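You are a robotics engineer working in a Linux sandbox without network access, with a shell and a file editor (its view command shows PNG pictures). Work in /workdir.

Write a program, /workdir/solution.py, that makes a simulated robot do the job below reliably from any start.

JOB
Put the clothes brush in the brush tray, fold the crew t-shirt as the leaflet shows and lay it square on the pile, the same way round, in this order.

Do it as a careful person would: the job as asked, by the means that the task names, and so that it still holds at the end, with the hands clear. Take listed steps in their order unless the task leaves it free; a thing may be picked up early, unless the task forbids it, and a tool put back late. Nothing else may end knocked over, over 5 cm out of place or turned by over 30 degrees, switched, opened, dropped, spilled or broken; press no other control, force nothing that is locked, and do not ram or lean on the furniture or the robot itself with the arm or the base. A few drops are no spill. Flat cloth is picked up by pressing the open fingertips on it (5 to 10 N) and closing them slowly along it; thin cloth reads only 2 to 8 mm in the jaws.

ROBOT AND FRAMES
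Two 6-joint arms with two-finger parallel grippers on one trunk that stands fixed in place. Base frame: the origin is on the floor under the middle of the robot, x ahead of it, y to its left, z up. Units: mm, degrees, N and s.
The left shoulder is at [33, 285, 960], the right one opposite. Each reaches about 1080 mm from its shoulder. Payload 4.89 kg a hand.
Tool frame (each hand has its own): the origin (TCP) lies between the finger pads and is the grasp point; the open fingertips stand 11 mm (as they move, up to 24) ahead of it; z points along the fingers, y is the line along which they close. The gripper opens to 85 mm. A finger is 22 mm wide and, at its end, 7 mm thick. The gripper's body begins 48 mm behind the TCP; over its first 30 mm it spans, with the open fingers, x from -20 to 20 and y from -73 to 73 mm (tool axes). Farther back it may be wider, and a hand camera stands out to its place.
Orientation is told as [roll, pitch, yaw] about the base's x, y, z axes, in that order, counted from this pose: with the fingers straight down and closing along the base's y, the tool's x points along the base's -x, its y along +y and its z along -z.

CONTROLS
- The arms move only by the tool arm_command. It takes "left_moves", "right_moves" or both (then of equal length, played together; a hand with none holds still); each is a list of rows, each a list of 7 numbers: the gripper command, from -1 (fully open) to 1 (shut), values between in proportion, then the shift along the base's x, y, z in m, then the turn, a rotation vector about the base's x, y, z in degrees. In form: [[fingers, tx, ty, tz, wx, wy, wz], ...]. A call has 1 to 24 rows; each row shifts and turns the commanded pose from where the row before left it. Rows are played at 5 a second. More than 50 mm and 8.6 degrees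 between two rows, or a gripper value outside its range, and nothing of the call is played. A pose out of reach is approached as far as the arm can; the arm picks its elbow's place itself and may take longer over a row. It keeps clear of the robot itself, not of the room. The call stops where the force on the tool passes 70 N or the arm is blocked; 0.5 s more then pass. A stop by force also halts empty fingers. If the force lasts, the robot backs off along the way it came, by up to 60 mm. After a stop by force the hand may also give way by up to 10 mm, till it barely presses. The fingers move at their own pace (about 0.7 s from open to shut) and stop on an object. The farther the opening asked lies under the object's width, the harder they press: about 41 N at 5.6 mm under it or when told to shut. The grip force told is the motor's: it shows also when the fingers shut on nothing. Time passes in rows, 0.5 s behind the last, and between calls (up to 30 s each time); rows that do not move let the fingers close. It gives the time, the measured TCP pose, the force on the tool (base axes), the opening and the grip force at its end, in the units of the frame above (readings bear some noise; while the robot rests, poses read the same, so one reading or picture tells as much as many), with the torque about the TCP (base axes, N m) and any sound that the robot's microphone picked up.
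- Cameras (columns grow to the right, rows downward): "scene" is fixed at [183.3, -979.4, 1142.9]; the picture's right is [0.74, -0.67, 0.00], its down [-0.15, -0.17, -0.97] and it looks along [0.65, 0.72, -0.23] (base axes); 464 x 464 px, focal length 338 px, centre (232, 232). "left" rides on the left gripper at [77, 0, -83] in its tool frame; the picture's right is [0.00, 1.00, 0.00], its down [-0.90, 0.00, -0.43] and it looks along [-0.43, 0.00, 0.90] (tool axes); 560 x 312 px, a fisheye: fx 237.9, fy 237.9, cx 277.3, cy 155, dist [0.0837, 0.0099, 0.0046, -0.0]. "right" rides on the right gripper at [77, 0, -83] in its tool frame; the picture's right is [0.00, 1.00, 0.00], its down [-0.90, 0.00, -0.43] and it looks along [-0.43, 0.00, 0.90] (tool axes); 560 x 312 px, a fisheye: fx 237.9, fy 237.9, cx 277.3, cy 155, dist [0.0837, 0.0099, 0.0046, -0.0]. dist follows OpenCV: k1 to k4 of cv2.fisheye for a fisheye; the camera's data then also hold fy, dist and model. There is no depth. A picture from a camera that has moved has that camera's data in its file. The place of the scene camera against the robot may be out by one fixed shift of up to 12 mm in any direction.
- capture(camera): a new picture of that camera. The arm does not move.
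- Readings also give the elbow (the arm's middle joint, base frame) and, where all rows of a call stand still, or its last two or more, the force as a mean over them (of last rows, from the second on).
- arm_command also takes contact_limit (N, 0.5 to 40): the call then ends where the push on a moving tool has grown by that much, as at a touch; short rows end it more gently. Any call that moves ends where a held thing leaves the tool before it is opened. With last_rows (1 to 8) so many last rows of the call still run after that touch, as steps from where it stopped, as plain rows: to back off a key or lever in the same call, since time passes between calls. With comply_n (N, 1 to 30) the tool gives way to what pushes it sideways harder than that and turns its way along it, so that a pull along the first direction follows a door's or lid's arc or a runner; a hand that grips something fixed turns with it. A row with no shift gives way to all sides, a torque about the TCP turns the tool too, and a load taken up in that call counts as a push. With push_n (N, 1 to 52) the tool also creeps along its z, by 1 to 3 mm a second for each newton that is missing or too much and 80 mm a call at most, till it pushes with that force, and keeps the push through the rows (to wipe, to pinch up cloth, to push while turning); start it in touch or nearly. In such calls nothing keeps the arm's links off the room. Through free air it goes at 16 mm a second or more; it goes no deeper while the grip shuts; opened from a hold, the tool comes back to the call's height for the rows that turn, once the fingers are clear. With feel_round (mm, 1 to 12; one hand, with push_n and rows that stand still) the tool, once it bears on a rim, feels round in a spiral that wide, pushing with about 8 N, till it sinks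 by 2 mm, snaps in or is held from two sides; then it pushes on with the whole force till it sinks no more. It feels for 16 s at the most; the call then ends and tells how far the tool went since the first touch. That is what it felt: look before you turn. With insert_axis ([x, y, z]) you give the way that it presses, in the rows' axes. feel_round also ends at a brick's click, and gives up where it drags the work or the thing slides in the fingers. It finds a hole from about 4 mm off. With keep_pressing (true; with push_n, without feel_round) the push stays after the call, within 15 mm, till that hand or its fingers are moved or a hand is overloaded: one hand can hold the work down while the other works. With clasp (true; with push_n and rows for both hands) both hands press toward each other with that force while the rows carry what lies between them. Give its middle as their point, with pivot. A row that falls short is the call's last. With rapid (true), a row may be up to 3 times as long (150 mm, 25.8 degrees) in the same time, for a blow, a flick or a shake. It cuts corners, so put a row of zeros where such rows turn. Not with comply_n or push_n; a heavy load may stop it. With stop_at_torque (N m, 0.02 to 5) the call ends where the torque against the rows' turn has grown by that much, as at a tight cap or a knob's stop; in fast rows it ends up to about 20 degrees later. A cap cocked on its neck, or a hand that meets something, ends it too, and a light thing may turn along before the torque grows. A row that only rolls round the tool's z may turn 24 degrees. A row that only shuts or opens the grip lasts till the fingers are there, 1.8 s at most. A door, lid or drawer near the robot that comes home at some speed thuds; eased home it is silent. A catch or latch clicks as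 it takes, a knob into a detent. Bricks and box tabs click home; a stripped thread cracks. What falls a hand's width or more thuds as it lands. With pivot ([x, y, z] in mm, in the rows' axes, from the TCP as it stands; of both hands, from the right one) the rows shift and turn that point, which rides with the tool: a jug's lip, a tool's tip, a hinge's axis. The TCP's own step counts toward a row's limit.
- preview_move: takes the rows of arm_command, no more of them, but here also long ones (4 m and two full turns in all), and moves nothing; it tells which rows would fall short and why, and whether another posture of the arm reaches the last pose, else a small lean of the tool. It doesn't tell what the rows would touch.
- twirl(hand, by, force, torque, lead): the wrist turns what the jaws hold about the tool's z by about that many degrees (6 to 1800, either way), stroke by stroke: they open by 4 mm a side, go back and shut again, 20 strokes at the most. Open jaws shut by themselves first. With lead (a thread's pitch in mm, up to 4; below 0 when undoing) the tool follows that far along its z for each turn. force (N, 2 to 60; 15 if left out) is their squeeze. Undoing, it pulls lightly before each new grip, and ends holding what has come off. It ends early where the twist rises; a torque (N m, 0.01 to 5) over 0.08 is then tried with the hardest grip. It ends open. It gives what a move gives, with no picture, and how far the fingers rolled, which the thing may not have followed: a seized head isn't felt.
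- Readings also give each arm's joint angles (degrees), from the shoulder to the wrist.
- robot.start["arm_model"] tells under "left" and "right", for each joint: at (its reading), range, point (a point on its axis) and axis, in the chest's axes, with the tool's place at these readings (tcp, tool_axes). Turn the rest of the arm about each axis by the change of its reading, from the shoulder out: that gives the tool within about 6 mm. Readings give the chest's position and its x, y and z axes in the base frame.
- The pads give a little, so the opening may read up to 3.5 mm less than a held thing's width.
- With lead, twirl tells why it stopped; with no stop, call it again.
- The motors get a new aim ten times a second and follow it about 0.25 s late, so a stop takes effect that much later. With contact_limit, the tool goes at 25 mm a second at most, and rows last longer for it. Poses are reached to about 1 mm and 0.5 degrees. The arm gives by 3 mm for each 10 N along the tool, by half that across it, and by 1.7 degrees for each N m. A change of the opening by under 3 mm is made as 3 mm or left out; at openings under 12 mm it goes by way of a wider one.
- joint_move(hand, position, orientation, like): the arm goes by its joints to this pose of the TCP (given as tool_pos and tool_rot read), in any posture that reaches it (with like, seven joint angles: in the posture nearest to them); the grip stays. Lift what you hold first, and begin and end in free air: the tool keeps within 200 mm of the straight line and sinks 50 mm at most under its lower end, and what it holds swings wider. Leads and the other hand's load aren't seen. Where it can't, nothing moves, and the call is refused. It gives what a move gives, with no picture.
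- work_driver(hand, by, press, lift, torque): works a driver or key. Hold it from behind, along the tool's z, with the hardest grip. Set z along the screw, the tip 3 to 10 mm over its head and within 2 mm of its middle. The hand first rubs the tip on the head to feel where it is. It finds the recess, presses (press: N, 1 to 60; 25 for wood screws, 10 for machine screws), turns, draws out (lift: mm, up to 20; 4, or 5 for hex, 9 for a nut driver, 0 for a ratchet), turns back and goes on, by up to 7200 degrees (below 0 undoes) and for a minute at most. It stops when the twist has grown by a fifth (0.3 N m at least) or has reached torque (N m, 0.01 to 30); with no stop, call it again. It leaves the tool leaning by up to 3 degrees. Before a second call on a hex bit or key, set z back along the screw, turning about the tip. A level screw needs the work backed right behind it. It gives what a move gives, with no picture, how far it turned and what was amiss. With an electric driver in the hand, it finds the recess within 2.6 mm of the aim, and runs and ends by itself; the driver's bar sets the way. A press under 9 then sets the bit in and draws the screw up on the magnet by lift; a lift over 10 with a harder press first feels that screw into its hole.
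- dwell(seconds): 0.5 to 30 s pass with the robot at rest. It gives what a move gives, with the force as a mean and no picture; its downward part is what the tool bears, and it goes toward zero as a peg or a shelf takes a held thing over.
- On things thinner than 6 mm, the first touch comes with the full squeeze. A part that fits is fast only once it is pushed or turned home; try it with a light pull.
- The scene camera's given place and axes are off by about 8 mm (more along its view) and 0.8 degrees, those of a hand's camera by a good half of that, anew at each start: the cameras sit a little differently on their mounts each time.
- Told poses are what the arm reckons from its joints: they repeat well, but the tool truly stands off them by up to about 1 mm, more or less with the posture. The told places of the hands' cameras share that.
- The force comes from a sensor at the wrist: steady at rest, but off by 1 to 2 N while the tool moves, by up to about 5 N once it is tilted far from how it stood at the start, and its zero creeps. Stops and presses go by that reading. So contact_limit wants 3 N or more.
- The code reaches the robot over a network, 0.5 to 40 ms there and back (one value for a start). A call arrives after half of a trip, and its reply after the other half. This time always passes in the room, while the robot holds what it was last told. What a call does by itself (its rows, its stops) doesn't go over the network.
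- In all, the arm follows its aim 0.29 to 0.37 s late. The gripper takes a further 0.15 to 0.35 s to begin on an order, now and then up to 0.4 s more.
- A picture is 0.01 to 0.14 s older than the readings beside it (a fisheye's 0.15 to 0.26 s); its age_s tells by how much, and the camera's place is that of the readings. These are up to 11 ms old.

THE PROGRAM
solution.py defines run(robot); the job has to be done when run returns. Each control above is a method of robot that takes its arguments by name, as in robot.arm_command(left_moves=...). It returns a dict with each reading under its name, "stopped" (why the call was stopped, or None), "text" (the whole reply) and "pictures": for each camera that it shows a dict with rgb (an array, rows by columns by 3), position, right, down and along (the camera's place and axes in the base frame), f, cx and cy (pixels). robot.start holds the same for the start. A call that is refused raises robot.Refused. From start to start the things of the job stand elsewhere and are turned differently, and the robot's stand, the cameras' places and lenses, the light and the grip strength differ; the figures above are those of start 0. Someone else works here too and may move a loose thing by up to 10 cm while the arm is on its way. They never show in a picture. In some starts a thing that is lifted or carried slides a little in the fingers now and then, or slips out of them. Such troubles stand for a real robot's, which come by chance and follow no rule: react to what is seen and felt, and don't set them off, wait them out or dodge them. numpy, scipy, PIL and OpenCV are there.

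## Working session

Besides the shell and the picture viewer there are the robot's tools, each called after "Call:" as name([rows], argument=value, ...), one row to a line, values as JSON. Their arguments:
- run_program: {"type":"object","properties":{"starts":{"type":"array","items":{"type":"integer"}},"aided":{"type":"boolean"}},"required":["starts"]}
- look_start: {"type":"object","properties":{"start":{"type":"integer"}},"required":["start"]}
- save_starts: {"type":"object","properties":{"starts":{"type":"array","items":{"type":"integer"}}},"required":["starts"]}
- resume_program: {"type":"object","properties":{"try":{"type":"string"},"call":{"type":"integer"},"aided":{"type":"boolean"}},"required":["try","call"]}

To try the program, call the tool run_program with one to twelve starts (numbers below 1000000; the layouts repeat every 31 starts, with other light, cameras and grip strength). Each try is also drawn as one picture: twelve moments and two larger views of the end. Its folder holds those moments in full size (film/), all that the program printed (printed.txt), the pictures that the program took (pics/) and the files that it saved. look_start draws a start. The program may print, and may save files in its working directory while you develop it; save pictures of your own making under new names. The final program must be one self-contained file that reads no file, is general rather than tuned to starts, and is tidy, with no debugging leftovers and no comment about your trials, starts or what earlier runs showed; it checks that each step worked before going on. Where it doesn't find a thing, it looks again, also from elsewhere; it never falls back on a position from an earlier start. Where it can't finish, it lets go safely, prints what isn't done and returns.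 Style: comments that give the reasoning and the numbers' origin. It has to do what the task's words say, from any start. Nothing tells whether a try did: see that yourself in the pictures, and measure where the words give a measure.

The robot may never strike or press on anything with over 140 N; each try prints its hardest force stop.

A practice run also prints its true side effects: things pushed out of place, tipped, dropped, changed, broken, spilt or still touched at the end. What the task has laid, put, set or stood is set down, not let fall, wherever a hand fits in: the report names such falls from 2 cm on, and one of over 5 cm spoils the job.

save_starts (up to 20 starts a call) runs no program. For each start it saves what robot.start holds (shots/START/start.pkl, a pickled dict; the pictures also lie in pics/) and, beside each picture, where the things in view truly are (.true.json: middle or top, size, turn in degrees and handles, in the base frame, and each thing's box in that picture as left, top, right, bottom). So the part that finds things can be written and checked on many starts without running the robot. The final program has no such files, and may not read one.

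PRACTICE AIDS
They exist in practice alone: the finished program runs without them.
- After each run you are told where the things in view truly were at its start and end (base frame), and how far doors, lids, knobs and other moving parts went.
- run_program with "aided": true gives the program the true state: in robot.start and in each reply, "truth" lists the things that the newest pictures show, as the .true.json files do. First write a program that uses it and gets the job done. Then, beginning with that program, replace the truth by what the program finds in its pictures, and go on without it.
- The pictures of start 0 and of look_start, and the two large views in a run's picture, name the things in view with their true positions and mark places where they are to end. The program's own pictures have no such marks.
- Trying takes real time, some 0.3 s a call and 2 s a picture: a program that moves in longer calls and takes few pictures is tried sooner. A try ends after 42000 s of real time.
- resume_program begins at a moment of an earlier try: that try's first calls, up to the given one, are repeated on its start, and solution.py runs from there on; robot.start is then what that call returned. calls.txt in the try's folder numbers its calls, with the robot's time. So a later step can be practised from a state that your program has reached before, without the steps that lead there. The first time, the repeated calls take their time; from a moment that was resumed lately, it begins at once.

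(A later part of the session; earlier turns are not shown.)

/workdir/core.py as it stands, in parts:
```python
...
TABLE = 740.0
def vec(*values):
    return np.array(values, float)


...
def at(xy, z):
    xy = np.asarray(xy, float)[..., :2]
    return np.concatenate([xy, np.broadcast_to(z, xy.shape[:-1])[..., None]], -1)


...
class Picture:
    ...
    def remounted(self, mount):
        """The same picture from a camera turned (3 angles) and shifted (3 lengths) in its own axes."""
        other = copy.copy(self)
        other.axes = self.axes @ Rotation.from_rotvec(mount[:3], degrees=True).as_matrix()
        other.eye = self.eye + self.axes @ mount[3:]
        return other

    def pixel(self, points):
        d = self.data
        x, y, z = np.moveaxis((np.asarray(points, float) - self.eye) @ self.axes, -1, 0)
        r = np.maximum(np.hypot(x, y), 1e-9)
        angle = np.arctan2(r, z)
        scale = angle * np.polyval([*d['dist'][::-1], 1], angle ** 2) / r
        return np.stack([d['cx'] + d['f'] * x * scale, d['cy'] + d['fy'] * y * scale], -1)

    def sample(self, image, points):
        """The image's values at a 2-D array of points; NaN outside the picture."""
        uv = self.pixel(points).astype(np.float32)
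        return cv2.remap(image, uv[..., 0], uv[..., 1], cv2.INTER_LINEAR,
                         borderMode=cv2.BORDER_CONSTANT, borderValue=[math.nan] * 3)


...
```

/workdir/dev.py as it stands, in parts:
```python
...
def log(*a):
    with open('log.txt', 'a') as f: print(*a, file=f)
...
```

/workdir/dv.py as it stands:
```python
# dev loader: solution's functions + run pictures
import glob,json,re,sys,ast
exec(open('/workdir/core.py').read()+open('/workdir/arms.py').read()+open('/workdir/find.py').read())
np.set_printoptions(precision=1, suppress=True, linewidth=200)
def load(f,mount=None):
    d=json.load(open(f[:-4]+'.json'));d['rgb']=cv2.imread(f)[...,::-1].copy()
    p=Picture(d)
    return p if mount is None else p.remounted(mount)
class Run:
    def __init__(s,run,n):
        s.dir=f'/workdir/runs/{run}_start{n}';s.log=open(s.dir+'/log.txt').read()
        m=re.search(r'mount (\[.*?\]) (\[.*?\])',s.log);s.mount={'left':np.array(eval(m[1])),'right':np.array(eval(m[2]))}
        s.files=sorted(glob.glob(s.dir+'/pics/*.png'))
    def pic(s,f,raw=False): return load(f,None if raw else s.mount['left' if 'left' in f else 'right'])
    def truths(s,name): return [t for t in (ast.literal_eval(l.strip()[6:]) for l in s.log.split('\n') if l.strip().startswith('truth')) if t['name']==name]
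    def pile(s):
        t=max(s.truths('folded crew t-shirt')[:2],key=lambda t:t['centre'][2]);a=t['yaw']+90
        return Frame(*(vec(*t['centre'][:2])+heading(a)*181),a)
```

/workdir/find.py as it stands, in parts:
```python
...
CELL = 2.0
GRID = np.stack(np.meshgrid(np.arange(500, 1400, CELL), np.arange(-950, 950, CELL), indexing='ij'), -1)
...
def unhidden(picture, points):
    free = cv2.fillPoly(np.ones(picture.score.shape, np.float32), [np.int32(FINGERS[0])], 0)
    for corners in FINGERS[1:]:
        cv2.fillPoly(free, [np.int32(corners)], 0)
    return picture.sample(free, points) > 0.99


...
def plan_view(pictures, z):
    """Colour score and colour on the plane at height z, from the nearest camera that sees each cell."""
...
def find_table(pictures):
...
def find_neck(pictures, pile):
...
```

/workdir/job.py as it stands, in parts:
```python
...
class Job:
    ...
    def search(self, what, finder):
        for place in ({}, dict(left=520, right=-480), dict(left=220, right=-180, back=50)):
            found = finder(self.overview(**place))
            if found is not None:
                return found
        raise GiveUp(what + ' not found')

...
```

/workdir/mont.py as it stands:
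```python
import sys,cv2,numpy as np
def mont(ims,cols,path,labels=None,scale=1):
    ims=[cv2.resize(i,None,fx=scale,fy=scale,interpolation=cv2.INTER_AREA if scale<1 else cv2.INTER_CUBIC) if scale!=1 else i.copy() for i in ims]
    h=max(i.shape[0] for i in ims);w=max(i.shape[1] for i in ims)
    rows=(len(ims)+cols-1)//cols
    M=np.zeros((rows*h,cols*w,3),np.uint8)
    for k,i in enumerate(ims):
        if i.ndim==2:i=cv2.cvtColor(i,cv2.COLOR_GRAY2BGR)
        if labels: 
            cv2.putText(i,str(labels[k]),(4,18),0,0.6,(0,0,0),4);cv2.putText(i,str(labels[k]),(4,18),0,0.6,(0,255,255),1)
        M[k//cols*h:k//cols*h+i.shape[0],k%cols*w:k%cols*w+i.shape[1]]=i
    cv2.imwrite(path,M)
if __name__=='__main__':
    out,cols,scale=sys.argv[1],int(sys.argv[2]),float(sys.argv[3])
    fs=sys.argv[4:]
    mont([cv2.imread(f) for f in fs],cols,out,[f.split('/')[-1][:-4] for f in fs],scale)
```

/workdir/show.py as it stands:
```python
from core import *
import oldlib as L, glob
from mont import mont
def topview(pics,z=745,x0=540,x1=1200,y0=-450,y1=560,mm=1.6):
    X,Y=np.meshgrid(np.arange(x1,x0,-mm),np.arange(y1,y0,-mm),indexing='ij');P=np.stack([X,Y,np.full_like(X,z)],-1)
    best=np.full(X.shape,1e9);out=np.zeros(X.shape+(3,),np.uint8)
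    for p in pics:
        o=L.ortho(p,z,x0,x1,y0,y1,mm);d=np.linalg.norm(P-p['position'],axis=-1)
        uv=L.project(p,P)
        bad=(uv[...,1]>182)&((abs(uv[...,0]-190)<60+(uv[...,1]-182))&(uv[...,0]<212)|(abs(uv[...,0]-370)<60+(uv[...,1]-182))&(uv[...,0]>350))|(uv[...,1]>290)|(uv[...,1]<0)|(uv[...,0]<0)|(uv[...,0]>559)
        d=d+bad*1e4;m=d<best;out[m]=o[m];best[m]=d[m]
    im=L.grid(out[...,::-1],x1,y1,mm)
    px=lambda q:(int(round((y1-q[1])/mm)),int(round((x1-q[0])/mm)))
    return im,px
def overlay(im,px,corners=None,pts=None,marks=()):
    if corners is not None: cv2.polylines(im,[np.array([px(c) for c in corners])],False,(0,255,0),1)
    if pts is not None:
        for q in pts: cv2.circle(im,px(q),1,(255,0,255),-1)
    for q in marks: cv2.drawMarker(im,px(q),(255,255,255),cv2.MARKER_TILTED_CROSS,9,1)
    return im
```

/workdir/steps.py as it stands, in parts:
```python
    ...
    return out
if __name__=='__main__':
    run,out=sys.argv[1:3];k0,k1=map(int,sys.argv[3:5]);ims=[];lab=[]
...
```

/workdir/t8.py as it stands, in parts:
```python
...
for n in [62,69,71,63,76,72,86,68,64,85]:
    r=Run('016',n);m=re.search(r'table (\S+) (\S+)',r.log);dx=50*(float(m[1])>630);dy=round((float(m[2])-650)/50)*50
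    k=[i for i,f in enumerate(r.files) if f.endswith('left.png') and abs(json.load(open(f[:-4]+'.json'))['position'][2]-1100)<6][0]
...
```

```bash
cd /workdir; python - <<'EOF'
import re,ast
for n in [62,71,63,68,64,85,4,13,18,11,5,20]:
    print('==',n)
    for l in open(f'runs/017_start{n}/log.txt'):
        l=l.strip()
        if l.startswith('truth'):
            t=ast.literal_eval(l[6:]);print('  T',t['centre'][:2],t['yaw']+90,end='')
        elif l.startswith(('pile','GOAL','stroke','!off')): print('\n ',re.sub(r'(\.\d)\d+',r'\1',l)[:100],end='')
        elif l.startswith('half'): print(' ',re.search(r'r:.*?(F\[.*?\])',l)[1],end='')
    print()
EOF
```

```text
== 62

  pile [ 832.  -498.6] 0.7  T [833.0, -496.0] 2.0  T [838.0, -491.0] -1.0
  GOAL [ 777.  -628.6] -7.2 tilt 20
  stroke side -90 slant -20 aside -68 way [ -54.9 -128.7] spin -8.0  F[0.4, 2.4, 1.0]
  pile [ 785.  -636.4] -5.4  T [787.0, -633.0] -5.0  T [791.0, -637.0] -8.0
  GOAL [ 832.  -498.6] 0.7
  stroke side 90 slant -17 aside -30 way [ 46.9 136.9] spin 6.2  F[0.7, -3.1, 1.8]
  pile [ 822.2 -503.5] 2.6  T [822.0, -500.0] 3.0  T [825.0, -497.0] 0.0
  stroke side 0 slant 26 aside 37 way [9.8 5.2] spin -1.8  F[-2.0, -1.9, 1.8]
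  pile [ 833.8 -499. ] 2.4  T [834.0, -495.0] 3.0  T [836.0, -492.0] 0.0
== 71

  pile [ 842.7 -446.3] 2.6  T [844.0, -448.0] 3.0  T [848.0, -441.0] 0.0
  GOAL [ 787.7 -576.3] -5.3 tilt 12
  stroke side -90 slant -22 aside -74 way [ -55.  -128.7] spin -8.0  F[0.6, 2.6, 0.0]
  pile [ 799.3 -578.5] -3.6  T [802.0, -581.0] -3.0  T [806.0, -582.0] -6.0
  GOAL [ 842.7 -446.3] 2.6
  stroke side 90 slant -18 aside -33 way [ 43.4 131.3] spin 6.3  F[-0.6, -2.6, 0.6]
  pile [ 834.3 -442.7] 4.4  T [836.0, -444.0] 5.0  T [838.0, -439.0] 2.0
  stroke side 0 slant -25 aside -90 way [ 8.4 -3.2] spin -1.8  F[-1.4, 0.8, -0.2]
  pile [ 849.3 -444. ] 3.1  T [851.0, -445.0] 3.0  T [854.0, -442.0] 1.0
  stroke side -90 slant -29 aside -90 way [-0.9 -1.8] spin -0.5  F[-0.1, 0.8, -0.5]
  pile [ 849.5 -442.6] 3.1  T [851.0, -445.0] 3.0  T [854.0, -442.0] 1.0
== 63

  pile [ 846.3 -396.8] -5.9  T [848.0, -397.0] -5.0  T [853.0, -399.0] -8.0
  GOAL [ 791.3 -526.8] -5.9 tilt 12
  stroke side -90 slant -17 aside -44 way [ -55. -130.] spin 0.0  F[0.9, 1.5, -0.4]
  pile [ 799.4 -533.8] -4.3  T [802.0, -534.0] -4.0  T [806.0, -536.0] -6.0
  GOAL [ 846.3 -396.8] -5.9
  stroke side 90 slant -14 aside -38 way [ 46.9 137.3] spin -1.5  F[-0.3, -1.9, 1.1]
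  pile [ 844.4 -397.6] -5.5  T [846.0, -398.0] -5.0  T [850.0, -403.0] -7.0
== 68

  pile [ 904.1 -379.7] 12.6  T [904.0, -374.0] 13.0  T [905.0, -364.0] 10.0
  !off left  [ 560.  560. 1080.] [ 579.9  542.7 1072.4]
  !off right  [952.2 208.  965. ] [913.7 130.  975.9]
  GOAL [ 849.1 -509.7] 4.6 tilt 20
  stroke side -90 slant -29 aside -90 way [ -46.5 -127.4] spin -8.0  F[0.6, 2.3, -0.4]
  pile [ 875.6 -515.7] 6.9  T [875.0, -511.0] 7.0  T [878.0, -502.0] 4.0
  GOAL [ 904.1 -379.7] 12.6
  stroke side 90 slant -22 aside -45 way [ 28.7 135.1] spin 5.7  F[0.2, -2.0, -1.1]
  pile [ 893.7 -394.4] 13.0  T [893.0, -388.0] 13.0  T [892.0, -386.0] 10.0
  stroke side 0 slant 29 aside 88 way [11.5 10.1] spin -0.5  F[-2.9, -1.1, 1.6]
  pile [ 907.7 -384.6] 13.5  T [908.0, -378.0] 14.0  T [907.0, -377.0] 11.0
  stroke side 90 slant 22 aside 15 way [-3.6  5. ] spin -0.9  F[0.4, -0.4, -0.6]
  pile [ 907.8 -384.5] 13.5  T [908.0, -378.0] 14.0  T [907.0, -377.0] 11.0
== 64

  pile [ 848.6 -320.1] -6.9  T [853.0, -323.0] -6.0  T [858.0, -325.0] -9.0
  !off left  [ 560.  560. 1080.] [ 579.2  543.8 1072.4]
  !off right  [898.2 255.  965. ] [872.6 193.7 972. ]
  GOAL [ 793.6 -450.1] 1.0 tilt 20
  stroke side -90 slant -20 aside -35 way [ -55.1 -131.3] spin 8.0  F[2.0, 4.5, 6.6]
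  !off right stopped in row 3 (right hand): the held thing left the tool; the commanded pose is now th
  pile [ 811.6 -429.7] 4.9  T [815.0, -433.0] 6.0  T [820.0, -423.0] 3.0
  GOAL [ 848.6 -320.1] -6.9
  stroke side 90 slant -17 aside -74 way [ 37.  111.5] spin -11.9  F[0.0, -0.5, 0.6]
  pile [ 845.6 -322.8] -6.5  T [848.0, -325.0] -7.0  T [851.0, -330.0] -8.0
== 85

  pile [ 885.8 -326.9] 2.9  T [888.0, -327.0] 4.0  T [892.0, -319.0] 1.0
  !off left  [ 560.  560. 1080.] [ 600.2  531.6 1066.2]
  !off right  [942.2 252.  965. ] [897.  147.9 977.3]
  GOAL [ 830.8 -456.9] 10.9 tilt 12
  stroke side -90 slant -29 aside -60 way [ -52.  -130.9] spin 8.0  F[0.1, 1.6, -0.1]
  pile [ 848.9 -457.9] 12.7  T [852.0, -458.0] 13.0  T [853.0, -450.0] 11.0
  GOAL [ 885.8 -326.9] 2.9
  stroke side 90 slant -23 aside -83 way [ 36.8 132.5] spin -9.7  F[0.9, -1.2, 0.0]
  pile [ 878.4 -327. ] 3.2  T [881.0, -326.0] 4.0  T [883.0, -322.0] 2.0
  stroke side 0 slant -2 aside -16 way [7.5 0.1] spin -0.2  F[-1.6, -1.0, 0.7]
  pile [ 890.1 -325.1] 3.7  T [893.0, -324.0] 4.0  T [895.0, -320.0] 2.0
== 4

  pile [ 858.2 -463.1] -10.7  T [857.0, -462.0] -11.0  T [861.0, -458.0] -13.0
  GOAL [ 803.2 -593.1] -2.7 tilt 20
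  stroke side -90 slant -16 aside -25 way [ -55.1 -131.2] spin 8.0  F[2.4, 4.0, 5.2]
  !off right stopped in row 3 (right hand): the held thing left the tool; the commanded pose is now th
  pile [ 818.5 -590.7] -0.1  T [817.0, -591.0] 1.0  T [826.0, -583.0] -2.0
  GOAL [ 858.2 -463.1] -10.7
  stroke side 90 slant -12 aside -52 way [ 39.9 129.3] spin -10.7  F[0.2, -1.7, 1.1]
  pile [ 856.2 -467.1] -10.3  T [855.0, -466.0] -10.0  T [860.0, -465.0] -12.0
== 13

  pile [ 920.  -360.3] 2.4  T [922.0, -361.0] 3.0  T [926.0, -354.0] 0.0
  !off left  [ 560.  560. 1080.] [ 581.3  541.7 1072. ]
  !off right  [950.2 206.  965. ] [913.9 131.2 974.6]
  GOAL [ 865.  -490.3] 10.4 tilt 12
  stroke side -90 slant -29 aside -61 way [ -53.6 -131.1] spin 8.0  F[2.2, 3.6, 5.0]
  pile [ 904.7 -498.1] 21.7  T [907.0, -498.0] 22.0  T [907.0, -500.0] 20.0
  GOAL [ 920.  -360.3] 2.4
  stroke side 90 slant -18 aside -86 way [ 14.7 140.7] spin -19.3  F[0.1, -2.8, 0.4]
  pile [ 914.9 -360.3] 2.2  T [917.0, -360.0] 2.0  T [919.0, -357.0] 1.0
== 18

  pile [ 864.5 -490.3] -1.6  T [863.0, -491.0] -2.0  T [868.0, -490.0] -4.0
  GOAL [ 809.5 -620.3] -1.6 tilt 20
  stroke side -90 slant -21 aside -56 way [ -55. -130.] spin 0.0  F[1.8, 2.4, 0.6]
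  pile [ 822.8 -623.6] 1.0  T [822.0, -624.0] 1.0  T [828.0, -621.0] -2.0
  GOAL [ 864.5 -490.3] -1.6
  stroke side 90 slant -17 aside -49 way [ 41.7 133.7] spin -2.7  F[-1.1, -1.9, -0.4]
  pile [ 856.  -494.4] -1.0  T [855.0, -494.0] -2.0  T [857.0, -499.0] -4.0
  stroke side 0 slant 28 aside 74 way [8.5 4.2] spin -0.6  F[-4.6, -1.7, 3.9]
  !off right stopped in row 3 (right hand): the held thing left the tool; the commanded pose is now th
  pile [ 866.7 -488.1] 0.5  T [866.0, -488.0] 0.0  T [868.0, -491.0] -2.0
  stroke side -90 slant -29 aside -90 way [-1.  -1.9] spin -2.2  F[0.9, 1.0, 0.3]
  pile [ 866.5 -489. ] 0.0  T [866.0, -489.0] -1.0  T [868.0, -492.0] -2.0
== 11

  pile [ 857.9 -332.7] 14.6  T [859.0, -331.0] 15.0  T [860.0, -324.0] 13.0
  !off left  [ 560.  560. 1080.] [ 579.4  544.  1073.6]
  !off right  [902.2 255.  965. ] [875.3 188.4 973.6]
  GOAL [ 802.9 -462.7] 6.6 tilt 12
  stroke side -90 slant -29 aside -90 way [ -40.9 -126.1] spin -8.0  F[0.1, 2.5, -0.9]
  pile [ 833.6 -465.8] 8.3  T [835.0, -463.0] 9.0  T [838.0, -451.0] 6.0
  GOAL [ 857.9 -332.7] 14.6
  stroke side 90 slant -22 aside -44 way [ 24.5 132.1] spin 6.3  F[-0.3, -2.2, 0.6]
  pile [ 849.6 -334.2] 15.7  T [850.0, -333.0] 16.0  T [850.0, -331.0] 13.0
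  stroke side 0 slant -4 aside -46 way [8.3 1.7] spin -1.1  F[-1.4, 1.2, 0.3]
  pile [ 861.8 -330.8] 15.1  T [863.0, -328.0] 16.0  T [862.0, -326.0] 13.0
== 5

  pile [ 859.6 -413.1] 10.6  T [859.0, -412.0] 10.0  T [861.0, -400.0] 8.0
  GOAL [ 804.6 -543.1] 2.6 tilt 12
  stroke side -90 slant -29 aside -90 way [ -51.9 -128.4] spin -8.0  F[-0.9, 2.3, 0.5]
  pile [ 824.1 -547.8] 5.1  T [825.0, -546.0] 5.0  T [828.0, -539.0] 2.0
  GOAL [ 859.6 -413.1] 10.6
  stroke side 90 slant -23 aside -48 way [ 35.6 133.9] spin 5.4  F[0.3, -3.4, 1.2]
  pile [ 846.7 -414. ] 12.7  T [846.0, -413.0] 12.0  T [847.0, -407.0] 10.0
  stroke side 0 slant -7 aside -66 way [12.8  1.2] spin -2.2  F[-2.4, -1.0, 1.0]
  pile [ 864.1 -410.8] 11.0  T [864.0, -410.0] 11.0  T [865.0, -402.0] 8.0
== 20

  pile [ 842.2 -436.8] -1.0  T [841.0, -438.0] -1.0  T [846.0, -437.0] -4.0
  GOAL [ 787.2 -566.8] -9.0 tilt 20
  stroke side -90 slant -18 aside -63 way [ -54.9 -128.7] spin -8.0  F[0.5, 2.3, 0.3]
  pile [ 797.  -568.9] -6.6  T [797.0, -570.0] -7.0  T [801.0, -571.0] -10.0
  GOAL [ 842.2 -436.8] -1.0
  stroke side 90 slant -15 aside -27 way [ 45.1 131.2] spin 5.5  F[-1.1, -2.2, -0.6]
  pile [ 834.2 -436. ] 1.2  T [833.0, -437.0] 1.0  T [837.0, -436.0] -2.0
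  stroke side 0 slant -3 aside -88 way [ 7.9 -0.4] spin -2.3  F[-2.5, 0.0, -0.7]
  pile [ 845.8 -437.3] -0.9  T [844.0, -438.0] -1.0  T [848.0, -439.0] -4.0
```

```bash
cd /workdir
cat > t10.py <<'EOF'
from dv import *
def matches(first, second):
    points = at(GRID, TABLE + 15)
    views, both = [], np.ones(GRID.shape[:2], np.uint8)
    for picture in (first, second):
        grey = np.nan_to_num(picture.sample(np.log(picture.rgb[..., 0] + 20), points))
        detail = cv2.GaussianBlur(grey, (0, 0), 1) - cv2.GaussianBlur(grey, (0, 0), 6)
        views.append(np.uint8(np.clip(128 + 350 * detail, 0, 255)))
        both &= unhidden(picture, points)
    both &= np.linalg.norm(GRID - first.eye[:2], axis=-1) < 650
    both = cv2.erode(both, np.ones((27, 27))) & cv2.dilate(np.uint8(first.sample(first.score, points) > 0.8), np.ones((9, 9)))
    here = cv2.goodFeaturesToTrack(views[0], 150, 0.02, 6, mask=both, blockSize=9)
    if here is None: return np.zeros((2, 0, 3))
    there, found, _ = cv2.calcOpticalFlowPyrLK(*views, here, None, winSize=(23, 23), maxLevel=2)
    return [at(GRID[0, 0] + CELL * cells[found[:, 0] > 0, 0, ::-1], TABLE + 15) for cells in (here, there)]
def mount_error2(first, *others, sig=3, prior=(0.3,3.0)):
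    pairs=[(other,matches(first,other)) for other in others]
    light = np.max([p.rgb for p in (first,*others)],0).max(-1)[222:240].mean(0)
    dark = np.flatnonzero(light < 0.6 * np.percentile(light[225:330], 20))
    jaw_column = (dark[dark < 277].max(initial=0) + dark[dark > 277].min(initial=554)) / 2
    jaw_middle = first.eye + first.axes @ vec(0, 41, 117)
    def landing(picture, spot, mount):
        eye = picture.eye + picture.axes @ mount[3:]
        ray = (spot - picture.eye) @ Rotation.from_rotvec(picture.axes @ mount[:3], degrees=True).as_matrix().T
        return (eye + ray * (spot[:, 2:] - eye[2]) / ray[:, 2:])[:, :2]
    def misses(mount):
        apart = np.concatenate([(landing(first, s[0], mount) - landing(o, s[1], mount)).ravel() for o,s in pairs])
        off_middle = first.remounted(mount).pixel(jaw_middle)[0] - jaw_column
        return [*apart / np.sqrt(1 + (apart / 3) ** 2) / sig, off_middle / 0.7, *mount / np.repeat(prior, 3)]
    return least_squares(misses, np.zeros(6)).x
if __name__=='__main__':
  res={}
  for n in [62,71,63,68,64,85,4,13,18,11,5,20]:
    r=Run('017',n);m=re.search(r'table (\S+) (\S+)',r.log);dx=50*(float(m[1])>630);dy=round((float(m[2])-650)/50)*50
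    Lf=[f for f in r.files if 'left' in f];P=[load(f) for f in Lf];pile=r.pile()
    A,roll_,down,up,turned=P[1:6];n1,n2=P[-3:-1]
    R=[load(f) for f in r.files if 'right' in f];n3=[p for p in R if abs(p.eye[1]-dy-50)<150 and p.eye[2]<1100][0]
    for name,idx in dict(yaw=[5],yaw_roll=[5,2],yaw_down=[5,3],yaw_up=[5,4],all=[2,3,4,5]).items():
        mt=mount_error2(A,*[P[i] for i in idx],prior=(0.35,4.0));mr=mount_error2(R[1],*[R[i] for i in idx],prior=(0.35,4.0))
        qs=[find_neck([p],pile) for p in (n1.remounted(mt),n2.remounted(mt),n3.remounted(mr))]
        res.setdefault(name,[]).append(np.concatenate([[np.nan]*2 if q is None else q.origin-(dx,dy) for q in qs]))
        if name=='all': print(n,m[1],m[2],mt.round(2).tolist(),mr.round(2).tolist(),res[name][-1])
  for k,v in res.items(): print(k,np.nanmean(v,0),np.nanstd(v,0),np.isnan(v).sum(0))
EOF
python t10.py
```

```text
62 602.0 648.0 [0.45, 0.18, 0.15, 0.07, -3.1, 3.58] [-0.01, 0.23, -0.2, -1.86, -2.21, 0.03] [1054.8   57.6 1054.6   58.5 1050.5   57.3]
71 600.0 698.0 [0.29, -0.21, 0.32, 1.59, 1.55, 0.78] [-0.1, 0.16, 0.09, 1.4, 2.77, -7.53] [1053.5   61.  1054.7   61.5 1052.1   57.7]
63 600.0 740.0 [0.03, 0.12, 0.11, -3.11, 2.5, -7.03] [0.06, 0.38, -0.44, 2.52, 1.5, -0.06] [1049.2   57.8 1050.2   58.2 1050.    60. ]
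68 650.0 798.0 [0.47, 0.42, -0.46, 0.54, 0.13, 2.64] [-0.39, 0.1, 0.22, 2.73, -5.7, 5.38] [1048.6   60.8 1049.3   60.5 1051.2   57.1]
64 598.0 844.0 [0.43, -0.03, 0.63, 1.29, -1.94, -4.32] [0.35, 0.33, -0.11, -2.18, 2.4, -9.01] [1048.4   56.3 1049.9   57.7 1047.4   58.3]
85 650.0 838.0 [0.41, 0.29, -0.68, 1.1, -0.21, -7.73] [0.32, 0.19, -0.68, 0.6, 2.3, -2.33] [1049.1   58.5 1049.4   58.9 1049.6   56.8]
4 602.0 696.0 [-0.09, 0.21, 0.33, 0.85, 0.53, -2.55] [-0.14, -0.07, 0.07, -1.64, 0.46, -0.0] [1053.6   60.1 1054.4   60.9 1052.4   57.5]
13 650.0 798.0 [-0.17, 0.16, -0.11, -1.4, 4.39, 0.89] [-0.23, 0.37, -0.09, -1.18, 0.12, -2.06] [1051.2   59.  1050.9   60.2 1052.6   58.6]
18 602.0 642.0 [0.1, -0.19, 0.28, 1.42, 3.2, -7.84] [-0.39, 0.14, 0.67, -2.55, 0.49, 0.03] [1053.5   57.8 1052.1   59.  1051.6   60.4]
11 602.0 844.0 [0.38, 0.16, 0.22, -0.77, 2.3, 0.96] [-0.3, 0.81, 0.17, 4.75, -0.46, -1.79] [1051.9   58.7 1052.7   59.1 1051.3   56.5]
5 600.0 742.06006 [0.3, -0.18, -0.13, 0.45, 3.15, -4.42] [-0.04, -0.26, 0.11, 1.53, -0.32, -2.01] [1050.9   60.3 1052.2   60.5 1052.    58.6]
20 600.0 698.0 [0.42, 0.5, -0.15, -2.68, 0.42, 6.49] [0.04, -0.14, 0.51, -1.26, 2.96, 1.58] [1045.9   59.3 1047.6   60.2 1049.8   60.4]
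yaw [1049.2   58.2 1050.1   58.9 1050.9   58.1] [4.1 1.9 3.1 1.7 2.  1.8] [0 0 0 0 2 2]
yaw_roll [1050.8   58.8 1051.2   59.6 1051.1   58.2] [2.5 1.4 2.2 1.2 1.1 1.3] [0 0 0 0 1 1]
yaw_down [1051.    59.  1051.3   59.6 1051.7   58.5] [3.  1.3 2.6 1.1 1.5 1.3] [0 0 0 0 3 3]
yaw_up [1050.4   59.1 1051.    59.5 1051.5   58.3] [2.9 1.3 2.4 1.1 1.2 1.4] [0 0 0 0 2 2]
all [1050.9   58.9 1051.5   59.6 1050.9   58.3] [2.6 1.4 2.2 1.1 1.4 1.3] [0 0 0 0 0 0]
```

```bash
cd /workdir; cat > t11.py <<'EOF'
from dv import *
from mont import mont
ims=[];lab=[]
for run,n in [('016',69),('017',85),('017',63)]:
    r=Run(run,n)
    fs=[f for f in r.files if 'scene' not in f and '000' not in f]
    P=[r.pic(f) for f in fs]; P=[p for p in P if p.eye[2]>1270 and abs(p.axes[1,0])>0.99 and abs(p.axes[0,2]-0.54)<0.05][:2]
    s,rgb=plan_view(P,TABLE);print(n,find_table(P))
    ims+=[np.uint8(rgb[::-1,::-1,::-1]).copy(),cv2.applyColorMap(np.uint8(np.clip(np.nan_to_num(s[::-1,::-1])*400+80,0,255)),cv2.COLORMAP_TURBO)]
mont(ims,2,'v/a.png',None,0.9)
EOF
python t11.py
```

```text
69 (np.float32(556.0), np.float32(646.0))
85 (np.float32(650.0), np.float32(838.0))
63 (np.float32(600.0), np.float32(740.0))
```

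View /workdir/v/a.png

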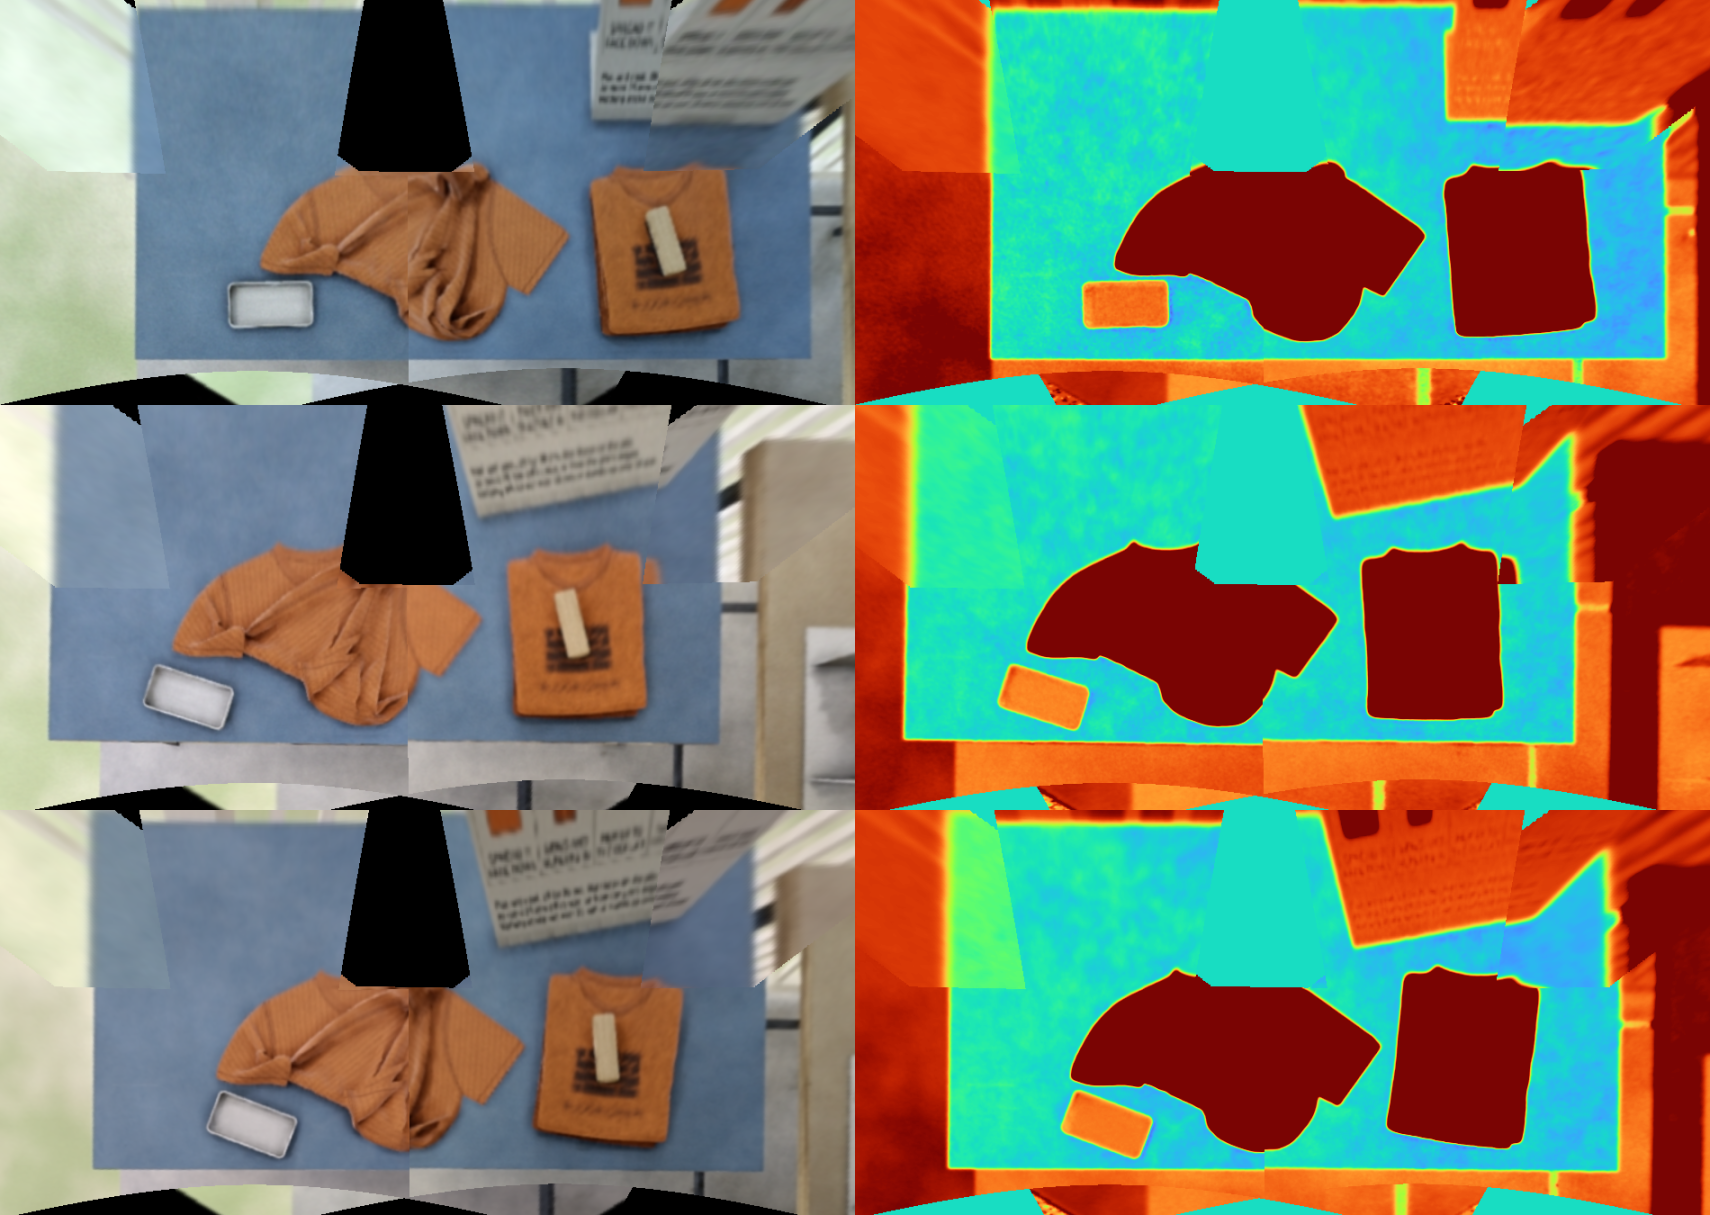

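```bash
cd /workdir; for s in 69 76 68 81 72 85 62 63 86 64; do echo "== $s $(head -1 runs/016_start$s/log.txt | cut -c1-80)"; grep -E "FIT|  near|  rim \[" runs/016_start$s/log.txt | head -6 | cut -c1-110; done; python steps.py 016 v/a.png 0 1 69 76 68 81 72 85
```

```text
== 69 {'sh': 150, 'g1': (150, -60, 40, 40), 'g3': (40, 30, 16, 20, 45), 'g5': ('collar
  FIT   [ 980.5  409.2   76.7  144.9  140.4 -237.9  686.6    7.8    0.2] seen 0.87 good 0.81
  rim [584.4 345.3] deep 38
  rim [ 595.3 -186.9] deep 30
  near -138.67397032438373 -143.1039547313297
  FIT   [ 974.6  404.1   75.8  144.4  140.  -118.8 -139.4  677.2  684.3] seen 1.0 good 1.0
  FIT   [ 699.3  344.5   91.8  142.8  139.2 -118.8 -139.3  677.   685.4] seen 0.64 good 0.64
== 76 {'sh': 150, 'g1': (140, -30, 20, 50), 'g3': (40, 30, 16, 20, 45), 'g5': ('slope'
  FIT   [ 997.4  503.7   78.4  139.2  135.5 -234.8  679.7    6.9    0.6] seen 0.96 good 0.95
  rim [604.2 427.6] deep 38
  rim [634.3 -97.3] deep 30
  near -142.1051543334429 -145.7404341152474
  FIT   [ 987.   501.3   77.9  135.3  135.4 -132.5 -143.3  674.3  681.2] seen 1.0 good 1.0
  FIT   [ 745.6  435.2   90.9  132.7  136.6 -131.8 -147.9  675.7  683.9] seen 1.0 good 1.0
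== 68 {'sh': 150, 'g1': (140, -30, 40, 0), 'g3': (40, 30, 16, 20, 45), 'g5': ('corner'
  FIT   [ 998.8  560.9   80.4  151.7  145.8 -240.6  690.3    3.5   -7.3] seen 0.83 good 0.77
  rim [613.2 478.2] deep 74.82923307431486
  rim [649.8 -62. ] deep 38.213625250558266
  near -134.6096243928436 -140.4658265227172
  FIT   [ 994.6  551.1   79.4  143.6  141.  -121.8 -132.2  681.1  686.1] seen 1.0 good 0.98
  FIT   [ 783.5  498.5   91.1  140.1  139.1 -122.8 -134.2  681.   685.9] seen 0.88 good 0.88
== 81 {'sh': 150, 'g1': (140, -30, 40, 0), 'g3': (26, 20, 16, 20, 0), 'g5': ('slope', 
  FIT   [1006.5  431.2   77.   131.6  144.1 -231.8  681.4    8.2    2.7] seen 0.96 good 0.95
  rim [609.8 362.7] deep 28
  rim [ 631.7 -163.4] deep 20
  near -146.62733901300587 -134.18962326974548
  FIT   [1007.4  428.6   76.4  130.   144.4 -133.  -134.9  678.6  682.6] seen 0.99 good 0.99
  FIT   [ 747.4  365.3   90.   129.   144.9 -133.3 -136.7  680.8  684.4] seen 0.87 good 0.86
== 72 {'sh': 150, 'g1': (150, -60, 40, 40), 'g3': (26, 20, 16, 20, 0), 'g5': ('slope',
  FIT   [1005.5  536.2   80.9  134.1  137.4 -236.   681.1    6.3   -2.6] seen 0.88 good 0.85
  rim [617.1 446.2] deep 61.91702007758943
  rim [667.5 -81.2] deep 20
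  near -145.12171722389695 -141.859795761032
  FIT   [ 994.5  532.7   80.9  130.   137.1 -127.2 -137.6  674.7  680.1] seen 0.99 good 0.99
  FIT   [ 788.6  468.6   91.1  129.2  137.6 -126.5 -140.4  675.3  680.4] seen 0.82 good 0.8
== 85 {'sh': 150, 'g1': (140, -30, 20, 50), 'g3': (26, 20, 16, 20, 0), 'g5': ('slope',
  FIT   [1017.3  591.7   76.9  131.4  160.2 -237.4  683.1    3.1   -6.3] seen 0.82 good 0.78
  rim [627.5 531.8] deep 51.52338023211087
  rim [635.2  -2.2] deep 43.752508026265104
  near -146.74459281191042 -118.0
  FIT   [1016.3  586.3   76.2  129.7  162.3 -134.6 -127.7  675.1  679.7] seen 1.0 good 0.99
  FIT   [ 797.5  522.8   89.3  130.   162.9 -136.9 -127.9  676.   680. ] seen 0.75 good 0.74
== 62 {'sh': 157, 'g1': (140, -30, 40, 0), 'g3': (32, 26, 16, 40, 0), 'g5': ('collar',
  FIT   [ 997.6  379.    78.8  150.8  139.  -243.   688.4   11.8    4.1] seen 0.92 good 0.85
  rim [599.4 297.8] deep 34.57763714771579
  rim [ 628.8 -231.4] deep 26
  near -135.14918404911583 -146.90311235469403
  FIT   [1001.7  372.9   78.4  143.1  137.  -123.7 -144.2  680.   685.5] seen 0.99 good 0.96
  FIT   [ 734.8  343.7   92.1  140.   138.7 -121.3 -148.5  679.5  682. ] seen 0.73 good 0.71
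== 63 {'sh': 157, 'g1': (150, -60, 40, 40), 'g3': (32, 26, 16, 40, 0), 'g5': ('slope',
  FIT   [1010.   538.6   77.3  142.4  137.  -235.5  683.4    7.3    2.6] seen 0.96 good 0.94
  rim [614.6 468.1] deep 34
  rim [634.  -58.8] deep 26
  near -140.13690859409598 -145.6129350710039
  FIT   [1009.3  533.9   76.5  139.7  137.9 -129.5 -143.7  678.9  683.2] seen 1.0 good 0.99
  FIT   [ 739.5  466.1   91.6  136.9  139.8 -127.6 -150.2  677.2  683.4] seen 0.82 good 0.79
== 86 {'sh': 157, 'g1': (140, -30, 20, 50), 'g3': (32, 26, 16, 40, 0), 'g5': ('corner'
  FIT   [ 998.8  523.    77.8  148.8  147.5 -234.   682.9    8.1    1.3] seen 0.96 good 0.91
  rim [603.5 450.5] deep 34
  rim [629.7 -77.5] deep 26
  near -136.31142854372445 -137.60953929511226
  FIT   [ 993.4  516.5   77.1  147.7  148.5 -128.3 -136.5  674.9  680.8] seen 1.0 good 1.0
  FIT   [ 742.8  454.3   90.6  145.3  150.4 -128.8 -137.4  677.2  682.3] seen 0.95 good 0.95
== 64 {'sh': 157, 'g1': (150, -60, 40, 40), 'g3': (32, 26, 30, 40, 45), 'g5': ('slope'
  FIT   [ 997.6  616.4   77.7  149.7  140.5 -232.9  688.     8.     7.4] seen 0.95 good 0.94
  rim [601.  538.5] deep 40.950413742679416
  rim [627.7  11.2] deep 26
  near -135.7553112586296 -144.9685382759797
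  FIT   [ 990.8  610.6   77.6  149.8  140.3 -117.  -140.7  681.7  686.3] seen 0.99 good 0.99
  FIT   [ 721.2  545.1   92.5  146.   138.7 -118.2 -141.1  680.6  684.2] seen 0.75 good 0.73
```

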